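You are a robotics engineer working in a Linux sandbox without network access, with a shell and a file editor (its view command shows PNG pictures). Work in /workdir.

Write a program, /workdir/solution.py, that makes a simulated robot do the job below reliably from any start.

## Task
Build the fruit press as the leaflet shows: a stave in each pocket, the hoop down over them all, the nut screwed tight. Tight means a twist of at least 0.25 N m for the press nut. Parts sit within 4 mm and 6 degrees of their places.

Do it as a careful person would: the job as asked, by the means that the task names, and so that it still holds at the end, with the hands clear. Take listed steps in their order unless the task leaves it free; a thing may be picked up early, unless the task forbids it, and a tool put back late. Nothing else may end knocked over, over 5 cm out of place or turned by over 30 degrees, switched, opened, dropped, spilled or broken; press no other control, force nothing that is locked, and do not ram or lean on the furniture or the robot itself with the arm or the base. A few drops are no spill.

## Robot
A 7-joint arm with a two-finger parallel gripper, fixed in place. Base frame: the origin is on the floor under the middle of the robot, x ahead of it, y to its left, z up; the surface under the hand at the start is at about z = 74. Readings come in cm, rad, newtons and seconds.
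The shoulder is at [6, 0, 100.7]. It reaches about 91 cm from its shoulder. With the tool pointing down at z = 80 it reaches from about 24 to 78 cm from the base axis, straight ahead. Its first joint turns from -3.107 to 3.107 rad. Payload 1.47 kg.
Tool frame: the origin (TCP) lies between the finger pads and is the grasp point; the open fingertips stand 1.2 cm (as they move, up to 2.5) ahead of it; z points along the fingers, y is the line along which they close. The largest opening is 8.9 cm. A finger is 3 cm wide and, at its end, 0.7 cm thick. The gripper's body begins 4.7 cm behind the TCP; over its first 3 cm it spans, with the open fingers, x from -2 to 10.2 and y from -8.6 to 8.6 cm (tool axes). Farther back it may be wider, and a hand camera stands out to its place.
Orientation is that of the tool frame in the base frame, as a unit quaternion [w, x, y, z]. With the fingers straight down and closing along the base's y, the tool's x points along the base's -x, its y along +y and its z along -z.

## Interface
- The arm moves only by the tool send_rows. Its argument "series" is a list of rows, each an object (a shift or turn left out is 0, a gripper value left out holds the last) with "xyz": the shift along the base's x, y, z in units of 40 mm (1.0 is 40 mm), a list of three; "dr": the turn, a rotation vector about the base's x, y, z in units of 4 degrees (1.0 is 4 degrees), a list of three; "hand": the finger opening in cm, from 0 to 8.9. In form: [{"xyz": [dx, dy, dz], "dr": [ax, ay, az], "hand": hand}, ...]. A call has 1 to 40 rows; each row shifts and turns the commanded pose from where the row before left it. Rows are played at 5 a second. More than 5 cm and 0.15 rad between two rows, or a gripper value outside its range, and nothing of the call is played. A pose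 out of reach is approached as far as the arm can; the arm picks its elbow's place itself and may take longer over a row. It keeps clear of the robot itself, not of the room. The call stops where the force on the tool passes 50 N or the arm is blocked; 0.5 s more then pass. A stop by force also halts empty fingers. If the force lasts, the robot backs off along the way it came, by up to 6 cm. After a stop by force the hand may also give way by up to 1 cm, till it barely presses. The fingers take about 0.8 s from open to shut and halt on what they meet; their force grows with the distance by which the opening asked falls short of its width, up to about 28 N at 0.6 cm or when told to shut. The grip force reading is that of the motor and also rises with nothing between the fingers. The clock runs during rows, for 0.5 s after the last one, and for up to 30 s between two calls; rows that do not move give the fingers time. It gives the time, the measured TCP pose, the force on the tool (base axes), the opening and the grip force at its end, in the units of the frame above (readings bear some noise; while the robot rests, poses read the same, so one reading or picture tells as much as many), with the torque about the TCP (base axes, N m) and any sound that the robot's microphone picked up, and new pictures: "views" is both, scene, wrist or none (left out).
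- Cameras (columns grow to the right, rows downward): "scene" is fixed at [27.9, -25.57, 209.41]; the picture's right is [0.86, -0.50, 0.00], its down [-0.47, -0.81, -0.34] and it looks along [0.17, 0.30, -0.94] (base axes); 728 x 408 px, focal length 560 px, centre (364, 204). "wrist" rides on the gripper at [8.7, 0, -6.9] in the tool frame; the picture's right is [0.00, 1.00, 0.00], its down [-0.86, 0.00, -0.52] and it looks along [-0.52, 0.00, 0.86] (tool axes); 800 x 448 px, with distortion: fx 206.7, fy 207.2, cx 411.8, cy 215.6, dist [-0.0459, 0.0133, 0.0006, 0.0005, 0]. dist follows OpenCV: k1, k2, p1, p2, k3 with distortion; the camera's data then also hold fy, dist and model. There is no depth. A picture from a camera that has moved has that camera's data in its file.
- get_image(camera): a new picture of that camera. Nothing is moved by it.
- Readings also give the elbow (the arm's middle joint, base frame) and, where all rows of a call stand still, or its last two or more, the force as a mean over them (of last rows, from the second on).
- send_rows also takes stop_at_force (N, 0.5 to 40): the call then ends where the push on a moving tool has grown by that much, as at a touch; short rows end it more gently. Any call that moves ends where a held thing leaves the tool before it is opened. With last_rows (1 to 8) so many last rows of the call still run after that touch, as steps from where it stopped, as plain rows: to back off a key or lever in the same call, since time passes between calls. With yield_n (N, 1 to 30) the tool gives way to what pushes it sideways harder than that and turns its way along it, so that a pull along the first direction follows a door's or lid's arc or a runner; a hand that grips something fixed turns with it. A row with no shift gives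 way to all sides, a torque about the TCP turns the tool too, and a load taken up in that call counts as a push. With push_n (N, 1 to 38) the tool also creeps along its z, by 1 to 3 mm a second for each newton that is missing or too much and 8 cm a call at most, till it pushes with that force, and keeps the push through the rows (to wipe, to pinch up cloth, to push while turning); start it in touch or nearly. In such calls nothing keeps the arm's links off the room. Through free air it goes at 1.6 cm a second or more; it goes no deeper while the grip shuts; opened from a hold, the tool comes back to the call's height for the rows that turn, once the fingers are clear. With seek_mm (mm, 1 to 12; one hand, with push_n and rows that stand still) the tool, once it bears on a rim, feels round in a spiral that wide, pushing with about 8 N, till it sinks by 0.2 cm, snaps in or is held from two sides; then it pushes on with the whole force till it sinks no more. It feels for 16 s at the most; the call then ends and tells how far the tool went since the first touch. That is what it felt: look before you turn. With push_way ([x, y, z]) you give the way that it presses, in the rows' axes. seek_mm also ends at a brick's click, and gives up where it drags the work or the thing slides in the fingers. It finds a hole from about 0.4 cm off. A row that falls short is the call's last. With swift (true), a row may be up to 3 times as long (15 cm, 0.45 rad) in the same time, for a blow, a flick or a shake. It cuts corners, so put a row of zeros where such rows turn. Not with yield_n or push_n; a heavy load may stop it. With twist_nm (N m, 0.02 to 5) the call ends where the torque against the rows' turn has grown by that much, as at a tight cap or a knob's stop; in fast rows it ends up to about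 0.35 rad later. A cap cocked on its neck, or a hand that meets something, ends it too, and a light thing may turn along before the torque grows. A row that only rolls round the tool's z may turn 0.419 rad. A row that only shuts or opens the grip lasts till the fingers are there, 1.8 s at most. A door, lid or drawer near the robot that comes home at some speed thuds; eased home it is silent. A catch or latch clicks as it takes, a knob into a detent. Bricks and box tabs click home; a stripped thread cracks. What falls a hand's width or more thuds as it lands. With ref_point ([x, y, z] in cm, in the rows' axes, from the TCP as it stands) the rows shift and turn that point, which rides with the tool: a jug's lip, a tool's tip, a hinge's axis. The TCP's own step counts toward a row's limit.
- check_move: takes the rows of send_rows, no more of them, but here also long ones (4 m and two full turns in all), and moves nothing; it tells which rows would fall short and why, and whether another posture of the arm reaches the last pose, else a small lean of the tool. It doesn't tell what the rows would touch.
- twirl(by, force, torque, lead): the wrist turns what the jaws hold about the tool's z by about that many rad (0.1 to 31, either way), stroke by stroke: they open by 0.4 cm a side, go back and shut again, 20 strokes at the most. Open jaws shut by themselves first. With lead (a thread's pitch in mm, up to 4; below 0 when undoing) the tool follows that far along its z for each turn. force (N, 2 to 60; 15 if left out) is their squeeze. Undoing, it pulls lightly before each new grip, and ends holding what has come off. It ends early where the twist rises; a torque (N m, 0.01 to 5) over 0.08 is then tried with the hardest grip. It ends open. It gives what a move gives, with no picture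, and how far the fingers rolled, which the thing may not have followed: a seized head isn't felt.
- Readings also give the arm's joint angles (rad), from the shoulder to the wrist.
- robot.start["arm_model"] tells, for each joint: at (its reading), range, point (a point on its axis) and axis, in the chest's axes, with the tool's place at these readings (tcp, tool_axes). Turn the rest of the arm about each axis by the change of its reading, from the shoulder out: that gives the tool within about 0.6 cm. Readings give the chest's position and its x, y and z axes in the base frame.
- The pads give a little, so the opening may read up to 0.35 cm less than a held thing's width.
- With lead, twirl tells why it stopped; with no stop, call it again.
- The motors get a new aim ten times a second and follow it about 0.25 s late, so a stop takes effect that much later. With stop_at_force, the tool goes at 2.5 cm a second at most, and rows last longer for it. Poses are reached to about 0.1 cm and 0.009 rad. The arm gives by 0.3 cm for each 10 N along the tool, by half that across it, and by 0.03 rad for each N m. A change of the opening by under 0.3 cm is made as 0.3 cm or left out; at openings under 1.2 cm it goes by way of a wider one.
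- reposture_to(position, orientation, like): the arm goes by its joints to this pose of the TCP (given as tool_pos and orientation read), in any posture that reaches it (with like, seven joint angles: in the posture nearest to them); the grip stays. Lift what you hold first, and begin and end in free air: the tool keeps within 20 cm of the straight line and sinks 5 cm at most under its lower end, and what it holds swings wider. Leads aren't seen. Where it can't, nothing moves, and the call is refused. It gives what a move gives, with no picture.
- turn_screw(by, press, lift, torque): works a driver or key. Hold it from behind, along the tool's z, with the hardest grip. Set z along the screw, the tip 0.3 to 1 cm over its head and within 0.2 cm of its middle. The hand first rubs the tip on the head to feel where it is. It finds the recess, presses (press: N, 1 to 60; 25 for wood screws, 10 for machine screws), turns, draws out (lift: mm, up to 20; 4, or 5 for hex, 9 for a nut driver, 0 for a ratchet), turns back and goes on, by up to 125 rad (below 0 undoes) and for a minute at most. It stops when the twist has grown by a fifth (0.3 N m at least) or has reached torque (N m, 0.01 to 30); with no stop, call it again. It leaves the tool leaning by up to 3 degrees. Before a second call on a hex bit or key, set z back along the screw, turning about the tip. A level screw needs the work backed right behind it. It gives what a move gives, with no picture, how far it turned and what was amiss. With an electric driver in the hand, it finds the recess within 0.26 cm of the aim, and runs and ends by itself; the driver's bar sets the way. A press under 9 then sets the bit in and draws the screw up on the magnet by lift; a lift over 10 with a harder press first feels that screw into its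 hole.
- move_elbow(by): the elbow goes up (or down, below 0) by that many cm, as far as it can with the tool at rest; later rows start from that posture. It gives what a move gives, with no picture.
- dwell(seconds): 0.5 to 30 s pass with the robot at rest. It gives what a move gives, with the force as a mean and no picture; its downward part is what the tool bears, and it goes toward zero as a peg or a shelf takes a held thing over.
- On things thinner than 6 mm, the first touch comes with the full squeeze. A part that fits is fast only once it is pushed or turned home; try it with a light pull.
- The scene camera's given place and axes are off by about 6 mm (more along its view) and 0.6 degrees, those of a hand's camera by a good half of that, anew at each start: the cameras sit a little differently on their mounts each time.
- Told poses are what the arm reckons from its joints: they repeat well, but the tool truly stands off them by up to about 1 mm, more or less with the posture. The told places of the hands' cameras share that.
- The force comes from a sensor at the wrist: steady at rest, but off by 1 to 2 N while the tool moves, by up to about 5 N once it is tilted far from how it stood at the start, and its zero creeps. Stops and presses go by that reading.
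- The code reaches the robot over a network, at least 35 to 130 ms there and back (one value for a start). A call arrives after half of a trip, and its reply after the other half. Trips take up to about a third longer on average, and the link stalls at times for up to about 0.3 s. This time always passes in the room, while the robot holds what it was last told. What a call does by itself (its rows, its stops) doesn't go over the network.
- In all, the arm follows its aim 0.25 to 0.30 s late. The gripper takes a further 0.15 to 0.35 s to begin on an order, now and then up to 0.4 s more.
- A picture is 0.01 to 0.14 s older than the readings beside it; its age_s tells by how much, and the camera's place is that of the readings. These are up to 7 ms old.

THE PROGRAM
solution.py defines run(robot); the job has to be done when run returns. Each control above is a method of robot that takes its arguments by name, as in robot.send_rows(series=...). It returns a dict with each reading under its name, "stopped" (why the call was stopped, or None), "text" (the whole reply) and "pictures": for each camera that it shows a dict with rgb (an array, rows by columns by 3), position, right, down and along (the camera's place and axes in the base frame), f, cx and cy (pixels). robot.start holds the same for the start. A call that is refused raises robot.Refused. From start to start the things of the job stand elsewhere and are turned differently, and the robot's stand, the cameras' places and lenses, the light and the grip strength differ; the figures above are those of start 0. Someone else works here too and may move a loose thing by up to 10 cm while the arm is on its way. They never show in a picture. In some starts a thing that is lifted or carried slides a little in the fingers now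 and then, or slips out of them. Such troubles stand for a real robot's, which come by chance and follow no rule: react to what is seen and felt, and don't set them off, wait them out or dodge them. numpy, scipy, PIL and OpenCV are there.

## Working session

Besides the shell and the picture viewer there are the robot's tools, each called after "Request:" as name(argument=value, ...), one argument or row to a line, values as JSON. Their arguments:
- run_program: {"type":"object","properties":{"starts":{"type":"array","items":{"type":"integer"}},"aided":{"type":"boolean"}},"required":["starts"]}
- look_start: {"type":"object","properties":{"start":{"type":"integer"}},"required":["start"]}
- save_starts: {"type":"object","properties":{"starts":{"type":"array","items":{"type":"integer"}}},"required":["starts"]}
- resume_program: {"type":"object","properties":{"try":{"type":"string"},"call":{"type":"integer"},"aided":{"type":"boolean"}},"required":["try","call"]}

Start 0 reads:
time_s: 0.0
tool_pos: [43.0, 2.85, 109.27]
orientation: [-0.001, 0.0, 1.0, 0.0]
force: [0.0, 0.0, 0.0]
wrist_torque: [0.0, 0.0, 0.0]
gripper_width: 8.88
grip_force: 0.0
joint angles: [1.405, -0.742, -0.885, 1.998, -0.552, 1.655, -2.522]
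elbow: [7.1, -17.8, 124.6]
chest position: [-0.0, 0.0, 100.7]
chest axes: [[1.0, 0.0, 0.0], [0.0, 1.0, 0.0], [0.0, 0.0, 1.0]]
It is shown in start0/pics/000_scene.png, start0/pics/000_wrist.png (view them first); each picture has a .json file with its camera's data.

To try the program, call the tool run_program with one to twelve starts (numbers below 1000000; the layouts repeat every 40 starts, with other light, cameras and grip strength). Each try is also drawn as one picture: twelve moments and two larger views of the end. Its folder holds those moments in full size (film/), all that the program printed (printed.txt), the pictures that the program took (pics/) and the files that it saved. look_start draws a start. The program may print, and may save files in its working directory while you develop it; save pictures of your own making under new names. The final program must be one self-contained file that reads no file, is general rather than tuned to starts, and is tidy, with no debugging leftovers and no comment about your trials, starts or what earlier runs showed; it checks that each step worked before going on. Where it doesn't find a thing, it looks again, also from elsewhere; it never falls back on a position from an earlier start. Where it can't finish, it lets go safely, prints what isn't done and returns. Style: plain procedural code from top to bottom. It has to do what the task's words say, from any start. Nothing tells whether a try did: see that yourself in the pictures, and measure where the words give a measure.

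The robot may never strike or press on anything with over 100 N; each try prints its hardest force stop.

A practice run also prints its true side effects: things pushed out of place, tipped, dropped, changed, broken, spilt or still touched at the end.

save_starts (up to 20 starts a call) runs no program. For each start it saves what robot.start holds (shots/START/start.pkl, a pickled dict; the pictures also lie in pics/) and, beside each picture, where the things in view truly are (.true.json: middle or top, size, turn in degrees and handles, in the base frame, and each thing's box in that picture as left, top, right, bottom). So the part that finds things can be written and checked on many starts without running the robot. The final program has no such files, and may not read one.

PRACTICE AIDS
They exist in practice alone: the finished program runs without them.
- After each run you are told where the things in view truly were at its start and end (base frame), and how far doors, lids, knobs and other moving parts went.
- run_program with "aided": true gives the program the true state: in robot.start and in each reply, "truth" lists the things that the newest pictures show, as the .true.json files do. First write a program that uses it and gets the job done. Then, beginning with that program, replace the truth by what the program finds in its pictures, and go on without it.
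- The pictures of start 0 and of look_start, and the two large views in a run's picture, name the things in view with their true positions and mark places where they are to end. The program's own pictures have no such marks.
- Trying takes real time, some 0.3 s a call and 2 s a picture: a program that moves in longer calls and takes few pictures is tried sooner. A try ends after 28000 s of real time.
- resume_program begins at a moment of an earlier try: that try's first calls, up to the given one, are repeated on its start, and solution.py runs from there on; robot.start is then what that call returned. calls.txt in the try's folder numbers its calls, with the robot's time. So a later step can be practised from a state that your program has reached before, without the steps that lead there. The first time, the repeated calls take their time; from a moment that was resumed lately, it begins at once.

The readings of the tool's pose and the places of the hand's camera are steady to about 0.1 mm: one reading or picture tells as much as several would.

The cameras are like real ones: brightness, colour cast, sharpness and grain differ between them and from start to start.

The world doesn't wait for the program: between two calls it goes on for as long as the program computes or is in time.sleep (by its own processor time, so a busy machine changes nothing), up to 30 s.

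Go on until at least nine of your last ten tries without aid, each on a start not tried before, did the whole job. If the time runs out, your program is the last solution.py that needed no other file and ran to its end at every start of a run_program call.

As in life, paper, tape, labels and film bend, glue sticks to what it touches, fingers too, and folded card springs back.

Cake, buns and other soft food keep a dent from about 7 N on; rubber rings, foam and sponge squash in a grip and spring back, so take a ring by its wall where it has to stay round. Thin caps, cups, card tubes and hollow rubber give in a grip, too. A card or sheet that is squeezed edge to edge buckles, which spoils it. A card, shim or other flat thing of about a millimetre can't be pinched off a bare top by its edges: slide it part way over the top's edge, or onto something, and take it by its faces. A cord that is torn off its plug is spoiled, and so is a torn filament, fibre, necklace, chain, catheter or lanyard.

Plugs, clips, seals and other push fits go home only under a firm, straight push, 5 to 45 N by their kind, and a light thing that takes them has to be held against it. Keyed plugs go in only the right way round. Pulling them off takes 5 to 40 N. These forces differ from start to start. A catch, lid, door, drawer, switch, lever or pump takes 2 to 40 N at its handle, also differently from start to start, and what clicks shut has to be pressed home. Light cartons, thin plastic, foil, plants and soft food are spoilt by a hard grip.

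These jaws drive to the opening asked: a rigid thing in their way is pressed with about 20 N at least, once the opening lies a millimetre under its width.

```bash
cd /workdir; ls -laR . | head -50; cat start0/pics/*.json; nproc; free -g; python3 -c "import cv2, scipy, numpy; print(cv2.__version__, scipy.__version__, numpy.__version__)"; pip list 2>/dev/null
```

```text
.:
total 16
drwxr-xr-x  4 agent agent 4096 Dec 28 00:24 .
drwxr-xr-x 22 root  root  4096 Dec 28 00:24 ..
drwxr-xr-x  2 agent agent 4096 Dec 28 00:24 pics
drwxr-xr-x  3 agent agent 4096 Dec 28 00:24 start0

./pics:
total 8
drwxr-xr-x 2 agent agent 4096 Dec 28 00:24 .
drwxr-xr-x 4 agent agent 4096 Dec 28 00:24 ..

./start0:
total 12
drwxr-xr-x 3 agent agent 4096 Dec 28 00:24 .
drwxr-xr-x 4 agent agent 4096 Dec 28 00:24 ..
drwxr-xr-x 2 agent agent 4096 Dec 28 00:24 pics

./start0/pics:
total 900
drwxr-xr-x 2 agent agent   4096 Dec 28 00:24 .
drwxr-xr-x 3 agent agent   4096 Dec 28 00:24 ..
-rw-r--r-- 1 agent agent    196 Jan  1  1970 000_scene.json
-rw-r--r-- 1 agent agent 432581 Jan  1  1970 000_scene.png
-rw-r--r-- 1 agent agent    269 Jan  1  1970 000_wrist.json
-rw-r--r-- 1 agent agent 470090 Jan  1  1970 000_wrist.png
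{"position": [27.9, -25.57, 209.41], "right": [0.8641, -0.5033, 0.0], "down": [-0.4725, -0.8112, -0.3446], "along": [0.1734, 0.2978, -0.9387], "f": 560.5, "cx": 364.0, "cy": 204.0, "age_s": 0.063}{"position": [34.38, 2.69, 116.23], "right": [0.0002, 1.0, 0.0025], "down": [0.8574, -0.0015, 0.5147], "along": [0.5147, 0.002, -0.8574], "f": 206.7, "cx": 411.8, "cy": 215.6, "fy": 207.2, "dist": [-0.0459, 0.0133, 0.0006, 0.0005, 0], "model": "radial", "age_s": 0.039}2
               total        used        free      shared  buff/cache   available
Mem:               3           0           3           0           0           3
Swap:              0           0           0
4.12.0 1.16.1 2.3.5
```

View /workdir/start0/pics/000_scene.png

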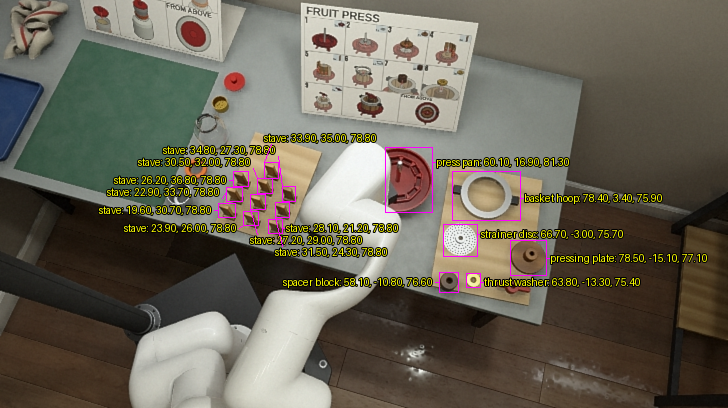

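View /workdir/start0/pics/000_wrist.png

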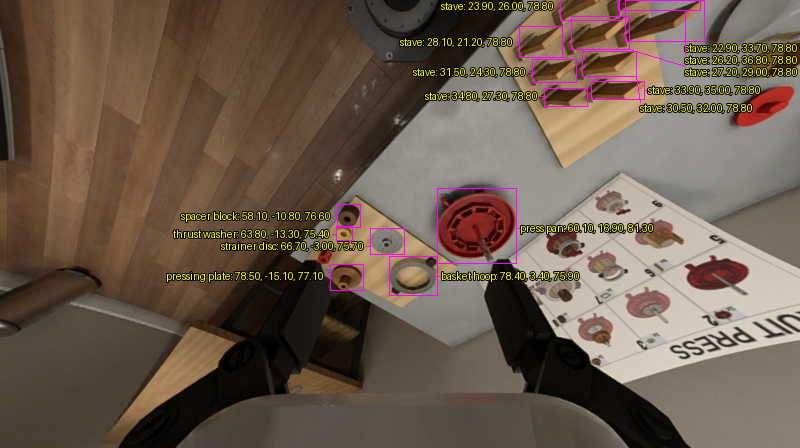

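Request:
save_starts(
  starts=[0,1,2,3,4,5,6,7,8,9,10,11,12,13,14,15,16,17,18,19],
)

```text
shots/0: start.pkl, pics/000_scene.true.json, pics/000_wrist.true.json
shots/1: start.pkl, pics/000_scene.true.json, pics/000_wrist.true.json
shots/2: start.pkl, pics/000_scene.true.json, pics/000_wrist.true.json
shots/3: start.pkl, pics/000_scene.true.json, pics/000_wrist.true.json
shots/4: start.pkl, pics/000_scene.true.json, pics/000_wrist.true.json
shots/5: start.pkl, pics/000_scene.true.json, pics/000_wrist.true.json
shots/6: start.pkl, pics/000_scene.true.json, pics/000_wrist.true.json
shots/7: start.pkl, pics/000_scene.true.json, pics/000_wrist.true.json
shots/8: start.pkl, pics/000_scene.true.json, pics/000_wrist.true.json
shots/9: start.pkl, pics/000_scene.true.json, pics/000_wrist.true.json
shots/10: start.pkl, pics/000_scene.true.json, pics/000_wrist.true.json
shots/11: start.pkl, pics/000_scene.true.json, pics/000_wrist.true.json
shots/12: start.pkl, pics/000_scene.true.json, pics/000_wrist.true.json
shots/13: start.pkl, pics/000_scene.true.json, pics/000_wrist.true.json
shots/14: start.pkl, pics/000_scene.true.json, pics/000_wrist.true.json
shots/15: start.pkl, pics/000_scene.true.json, pics/000_wrist.true.json
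shots/16: start.pkl, pics/000_scene.true.json, pics/000_wrist.true.json
shots/17: start.pkl, pics/000_scene.true.json, pics/000_wrist.true.json
shots/18: start.pkl, pics/000_scene.true.json, pics/000_wrist.true.json
shots/19: start.pkl, pics/000_scene.true.json, pics/000_wrist.true.json
```

Request:
look_start(
  start=1,
)

```text
time_s: 0.0
tool_pos: [7.69, 43.79, 109.47]
orientation: [0.0, 0.0, 1.0, 0.0]
force: [0.0, 0.0, 0.0]
wrist_torque: [0.0, 0.0, 0.0]
gripper_width: 8.88
grip_force: 0.2
joint angles: [1.518, -0.133, 0.012, 1.819, 0.002, 1.456, -1.611]
elbow: [6.0, 1.41, 130.41]
chest position: [-0.0, -0.01, 100.7]
chest axes: [[1.0, 0.0, 0.0], [0.0, 1.0, 0.0], [0.0, 0.0, 1.0]]
pictures: runs/002_start1/pics/000_scene.png, runs/002_start1/pics/000_wrist.png
```

```bash
cd /workdir; ls -R shots/0 runs; cat shots/0/pics/000_scene.true.json; echo; cat shots/0/pics/000_wrist.true.json; python3 -c "
import pickle
d=pickle.load(open('shots/0/start.pkl','rb'))
for k,v in d.items():
    if k=='pictures':
        for c,p in v.items(): print(c,{a:(b if a!='rgb' else b.shape) for a,b in p.items()})
    else: print(k,v)
"
```

```text
runs:
002_start1

runs/002_start1:
pics

runs/002_start1/pics:
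000_scene.json
000_scene.png
000_wrist.json
000_wrist.png

shots/0:
pics
start.pkl

shots/0/pics:
000_scene.json
000_scene.png
000_scene.true.json
000_wrist.json
000_wrist.png
000_wrist.true.json
{"time_s": 0.0, "things": [{"name": "press pan", "centre": [60.1, 16.9, 81.3], "size": [17.4, 19.0, 14.6], "yaw": -39.0, "tilt": 0, "foot_top_z": [74.0, 88.5], "box": [385, 147, 432, 212]}, {"name": "stave", "centre": [19.6, 30.7, 78.8], "size": [1.0, 2.6, 7.6], "yaw": 42.0, "tilt": 0, "foot_top_z": [75.0, 82.6], "box": [218, 203, 235, 217]}, {"name": "stave", "centre": [22.9, 33.7, 78.8], "size": [1.0, 2.6, 7.6], "yaw": 42.0, "tilt": 0, "foot_top_z": [75.0, 82.6], "box": [226, 187, 242, 201]}, {"name": "stave", "centre": [26.2, 36.8, 78.8], "size": [1.0, 2.6, 7.6], "yaw": 42.0, "tilt": 0, "foot_top_z": [75.0, 82.6], "box": [233, 171, 248, 186]}, {"name": "stave", "centre": [23.9, 26.0, 78.8], "size": [1.0, 2.6, 7.6], "yaw": 42.0, "tilt": 0, "foot_top_z": [75.0, 82.6], "box": [243, 211, 258, 225]}, {"name": "stave", "centre": [27.2, 29.0, 78.8], "size": [1.0, 2.6, 7.6], "yaw": 42.0, "tilt": 0, "foot_top_z": [75.0, 82.6], "box": [250, 194, 265, 209]}, {"name": "stave", "centre": [30.5, 32.0, 78.8], "size": [1.0, 2.6, 7.6], "yaw": 42.0, "tilt": 0, "foot_top_z": [75.0, 82.6], "box": [257, 178, 272, 193]}, {"name": "stave", "centre": [28.1, 21.2, 78.8], "size": [1.0, 2.6, 7.6], "yaw": 42.0, "tilt": 0, "foot_top_z": [75.0, 82.6], "box": [268, 219, 282, 233]}, {"name": "stave", "centre": [31.5, 24.3, 78.8], "size": [1.0, 2.6, 7.6], "yaw": 42.0, "tilt": 0, "foot_top_z": [75.0, 82.6], "box": [275, 202, 289, 217]}, {"name": "stave", "centre": [34.8, 27.3, 78.8], "size": [1.0, 2.6, 7.6], "yaw": 42.0, "tilt": 0, "foot_top_z": [75.0, 82.6], "box": [282, 186, 295, 201]}, {"name": "stave", "centre":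 [33.9, 35.0, 78.8], "size": [1.0, 2.6, 7.6], "yaw": 42.0, "tilt": 0, "foot_top_z": [75.0, 82.6], "box": [264, 162, 278, 178]}, {"name": "basket hoop", "centre": [78.4, 3.4, 75.9], "size": [16.8, 12.7, 1.8], "yaw": -41.0, "tilt": 0, "foot_top_z": [75.0, 76.8], "box": [452, 171, 520, 220]}, {"name": "strainer disc", "centre": [66.7, -3.0, 75.7], "size": [8.2, 8.2, 1.4], "yaw": -41.0, "tilt": 0, "foot_top_z": [75.0, 76.4], "box": [443, 224, 477, 256]}, {"name": "pressing plate", "centre": [78.5, -15.1, 77.1], "size": [8.4, 8.4, 4.2], "yaw": 139.0, "tilt": 0, "foot_top_z": [75.0, 79.2], "box": [510, 240, 546, 275]}, {"name": "spacer block", "centre": [58.1, -10.8, 76.6], "size": [4.2, 4.2, 3.2], "yaw": -163.0, "tilt": 0, "foot_top_z": [75.0, 78.2], "box": [439, 272, 458, 292]}, {"name": "thrust washer", "centre": [63.8, -13.3, 75.4], "size": [3.4, 3.4, 0.8], "yaw": -41.0, "tilt": 0, "foot_top_z": [75.0, 75.8], "box": [466, 273, 480, 287]}]}
{"time_s": 0.0, "things": [{"name": "press pan", "centre": [60.1, 16.9, 81.3], "size": [17.4, 19.0, 14.6], "yaw": -39.0, "tilt": 0, "foot_top_z": [74.0, 88.5], "box": [437, 188, 516, 263]}, {"name": "stave", "centre": [19.6, 30.7, 78.8], "size": [1.0, 2.6, 7.6], "yaw": 42.0, "tilt": 0, "foot_top_z": [75.0, 82.6]}, {"name": "stave", "centre": [22.9, 33.7, 78.8], "size": [1.0, 2.6, 7.6], "yaw": 42.0, "tilt": 0, "foot_top_z": [75.0, 82.6], "box": [618, -37, 700, 10]}, {"name": "stave", "centre": [26.2, 36.8, 78.8], "size": [1.0, 2.6, 7.6], "yaw": 42.0, "tilt": 0, "foot_top_z": [75.0, 82.6], "box": [625, 0, 704, 41]}, {"name": "stave", "centre": [23.9, 26.0, 78.8], "size": [1.0, 2.6, 7.6], "yaw": 42.0, "tilt": 0, "foot_top_z": [75.0, 82.6], "box": [560, -25, 619, 20]}, {"name": "stave", "centre": [27.2, 29.0, 78.8], "size": [1.0, 2.6, 7.6],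 "yaw": 42.0, "tilt": 0, "foot_top_z": [75.0, 82.6], "box": [571, 16, 629, 49]}, {"name": "stave", "centre": [30.5, 32.0, 78.8], "size": [1.0, 2.6, 7.6], "yaw": 42.0, "tilt": 0, "foot_top_z": [75.0, 82.6], "box": [582, 51, 636, 76]}, {"name": "stave", "centre": [28.1, 21.2, 78.8], "size": [1.0, 2.6, 7.6], "yaw": 42.0, "tilt": 0, "foot_top_z": [75.0, 82.6], "box": [519, 26, 562, 57]}, {"name": "stave", "centre": [31.5, 24.3, 78.8], "size": [1.0, 2.6, 7.6], "yaw": 42.0, "tilt": 0, "foot_top_z": [75.0, 82.6], "box": [532, 59, 576, 82]}, {"name": "stave", "centre": [34.8, 27.3, 78.8], "size": [1.0, 2.6, 7.6], "yaw": 42.0, "tilt": 0, "foot_top_z": [75.0, 82.6], "box": [544, 88, 587, 106]}, {"name": "stave", "centre": [33.9, 35.0, 78.8], "size": [1.0, 2.6, 7.6], "yaw": 42.0, "tilt": 0, "foot_top_z": [75.0, 82.6], "box": [591, 81, 644, 99]}, {"name": "basket hoop", "centre": [78.4, 3.4, 75.9], "size": [16.8, 12.7, 1.8], "yaw": -41.0, "tilt": 0, "foot_top_z": [75.0, 76.8], "box": [389, 256, 437, 295]}, {"name": "strainer disc", "centre": [66.7, -3.0, 75.7], "size": [8.2, 8.2, 1.4], "yaw": -41.0, "tilt": 0, "foot_top_z": [75.0, 76.4], "box": [370, 228, 404, 254]}, {"name": "pressing plate", "centre": [78.5, -15.1, 77.1], "size": [8.4, 8.4, 4.2], "yaw": 139.0, "tilt": 0, "foot_top_z": [75.0, 79.2], "box": [330, 264, 363, 290]}, {"name": "spacer block", "centre": [58.1, -10.8, 76.6], "size": [4.2, 4.2, 3.2], "yaw": -163.0, "tilt": 0, "foot_top_z": [75.0, 78.2], "box": [337, 204, 360, 227]}, {"name": "thrust washer", "centre": [63.8, -13.3, 75.4], "size": [3.4, 3.4, 0.8], "yaw": -41.0, "tilt": 0, "foot_top_z": [75.0, 75.8], "box": [336, 226, 352, 240]}]}stopped None
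text time_s: 0.0
tool_pos: [43.0, 2.85, 109.27]
orientation: [-0.001, 0.0, 1.0, 0.0]
force: [0.0, 0.0, 0.0]
wrist_torque: [0.0, 0.0, 0.0]
gripper_width: 8.88
grip_force: 0.0
joint angles: [1.405, -0.742, -0.885, 1.998, -0.552, 1.655, -2.522]
elbow: [7.1, -17.8, 124.6]
chest position: [-0.0, 0.0, 100.7]
chest axes: [[1.0, 0.0, 0.0], [0.0, 1.0, 0.0], [0.0, 0.0, 1.0]]
time_s 0.0
tool_pos [43.0, 2.85, 109.27]
orientation [-0.001, 0.0, 1.0, 0.0]
force [0.0, 0.0, 0.0]
wrist_torque [0.0, 0.0, 0.0]
gripper_width 8.88
grip_force 0.0
joint angles [1.405, -0.742, -0.885, 1.998, -0.552, 1.655, -2.522]
elbow [7.1, -17.8, 124.6]
chest position [-0.0, 0.0, 100.7]
chest axes [[1.0, 0.0, 0.0], [0.0, 1.0, 0.0], [0.0, 0.0, 1.0]]
scene {'position': array([ 27.9 , -25.57, 209.41]), 'right': array([ 0.8641, -0.5033,  0.    ]), 'down': array([-0.4725, -0.8112, -0.3446]), 'along': array([ 0.1734,  0.2978, -0.9387]), 'f': 560.5, 'cx': 364.0, 'cy': 204.0, 'age_s': 0.063, 'rgb': (408, 728, 3)}
wrist {'position': array([ 34.38,   2.69, 116.23]), 'right': array([2.0e-04, 1.0e+00, 2.5e-03]), 'down': array([ 0.8574, -0.0015,  0.5147]), 'along': array([ 0.5147,  0.002 , -0.8574]), 'f': 206.7, 'cx': 411.8, 'cy': 215.6, 'fy': 207.2, 'dist': array([-0.0459,  0.0133,  0.0006,  0.0005,  0.    ]), 'model': 'radial', 'age_s': 0.039, 'rgb': (448, 800, 3)}
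arm_model {'at': [1.40464, -0.74107, -0.88558, 1.99875, -0.551, 1.6544, -2.52148], 'range': [[-3.05433, 3.05433], [-2.02458, 2.05949], [-3.05433, 3.05433], [-0.05236, 3.15905], [-3.05433, 3.05433], [-1.65806, 3.10669], [-3.05433, 3.05433]], 'point': [[6.0, 0.0, 0.0], [6.0, 0.0, 0.0], [2.73, -19.51, 21.62], [7.14, -17.76, 23.86], [36.85, -1.57, 33.26], [36.85, -1.57, 33.26], [43.02, 2.85, 23.56]], 'axis': [[0.0, 0.0, 1.0], [-0.9862, 0.1653, 0.0], [-0.1116, -0.6658, 0.7377], [-0.5297, 0.668, 0.5227], [0.8113, 0.5788, 0.0826], [-0.5808, 0.814, 0.001], [-0.0013, 0.0003, -1.0]], 'slides': [False, False, False, False, False, False, False], 'tcp': [43.0, 2.86, 8.58], 'tool_axes': [[-1.0, 0.0004, 0.0013], [0.0004, 1.0, 0.0003], [-0.0013, 0.0003, -1.0]]}
```

View /workdir/runs/002_start1/pics/000_scene.png

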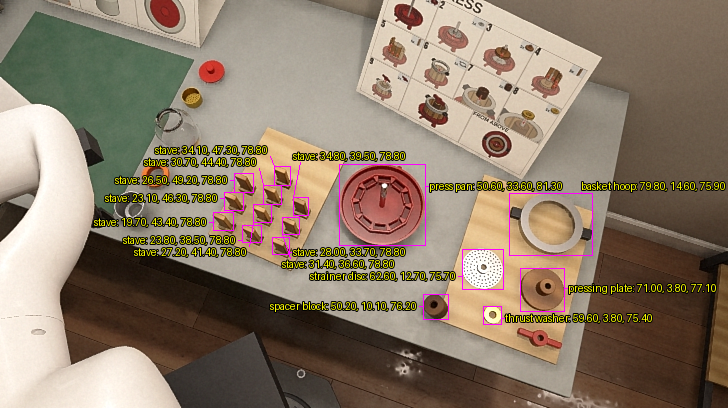

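View /workdir/runs/002_start1/pics/000_wrist.png

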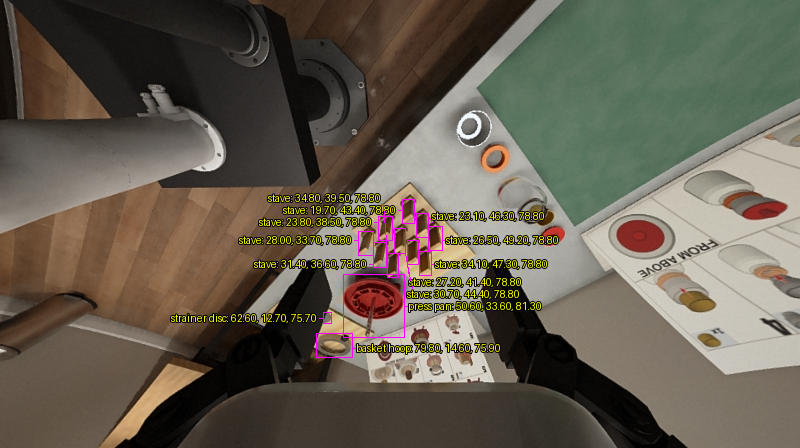

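Request:
save_starts(
  starts=[20,21,22,23,24,25,26,27,28,29,30,31,32,33,34,35,36,37,38,39],
)

```text
shots/20: start.pkl, pics/000_scene.true.json, pics/000_wrist.true.json
shots/21: start.pkl, pics/000_scene.true.json, pics/000_wrist.true.json
shots/22: start.pkl, pics/000_scene.true.json, pics/000_wrist.true.json
shots/23: start.pkl, pics/000_scene.true.json, pics/000_wrist.true.json
shots/24: start.pkl, pics/000_scene.true.json, pics/000_wrist.true.json
shots/25: start.pkl, pics/000_scene.true.json, pics/000_wrist.true.json
shots/26: start.pkl, pics/000_scene.true.json, pics/000_wrist.true.json
shots/27: start.pkl, pics/000_scene.true.json, pics/000_wrist.true.json
shots/28: start.pkl, pics/000_scene.true.json, pics/000_wrist.true.json
shots/29: start.pkl, pics/000_scene.true.json, pics/000_wrist.true.json
shots/30: start.pkl, pics/000_scene.true.json, pics/000_wrist.true.json
shots/31: start.pkl, pics/000_scene.true.json, pics/000_wrist.true.json
shots/32: start.pkl, pics/000_scene.true.json, pics/000_wrist.true.json
shots/33: start.pkl, pics/000_scene.true.json, pics/000_wrist.true.json
shots/34: start.pkl, pics/000_scene.true.json, pics/000_wrist.true.json
shots/35: start.pkl, pics/000_scene.true.json, pics/000_wrist.true.json
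shots/36: start.pkl, pics/000_scene.true.json, pics/000_wrist.true.json
shots/37: start.pkl, pics/000_scene.true.json, pics/000_wrist.true.json
shots/38: start.pkl, pics/000_scene.true.json, pics/000_wrist.true.json
shots/39: start.pkl, pics/000_scene.true.json, pics/000_wrist.true.json
```

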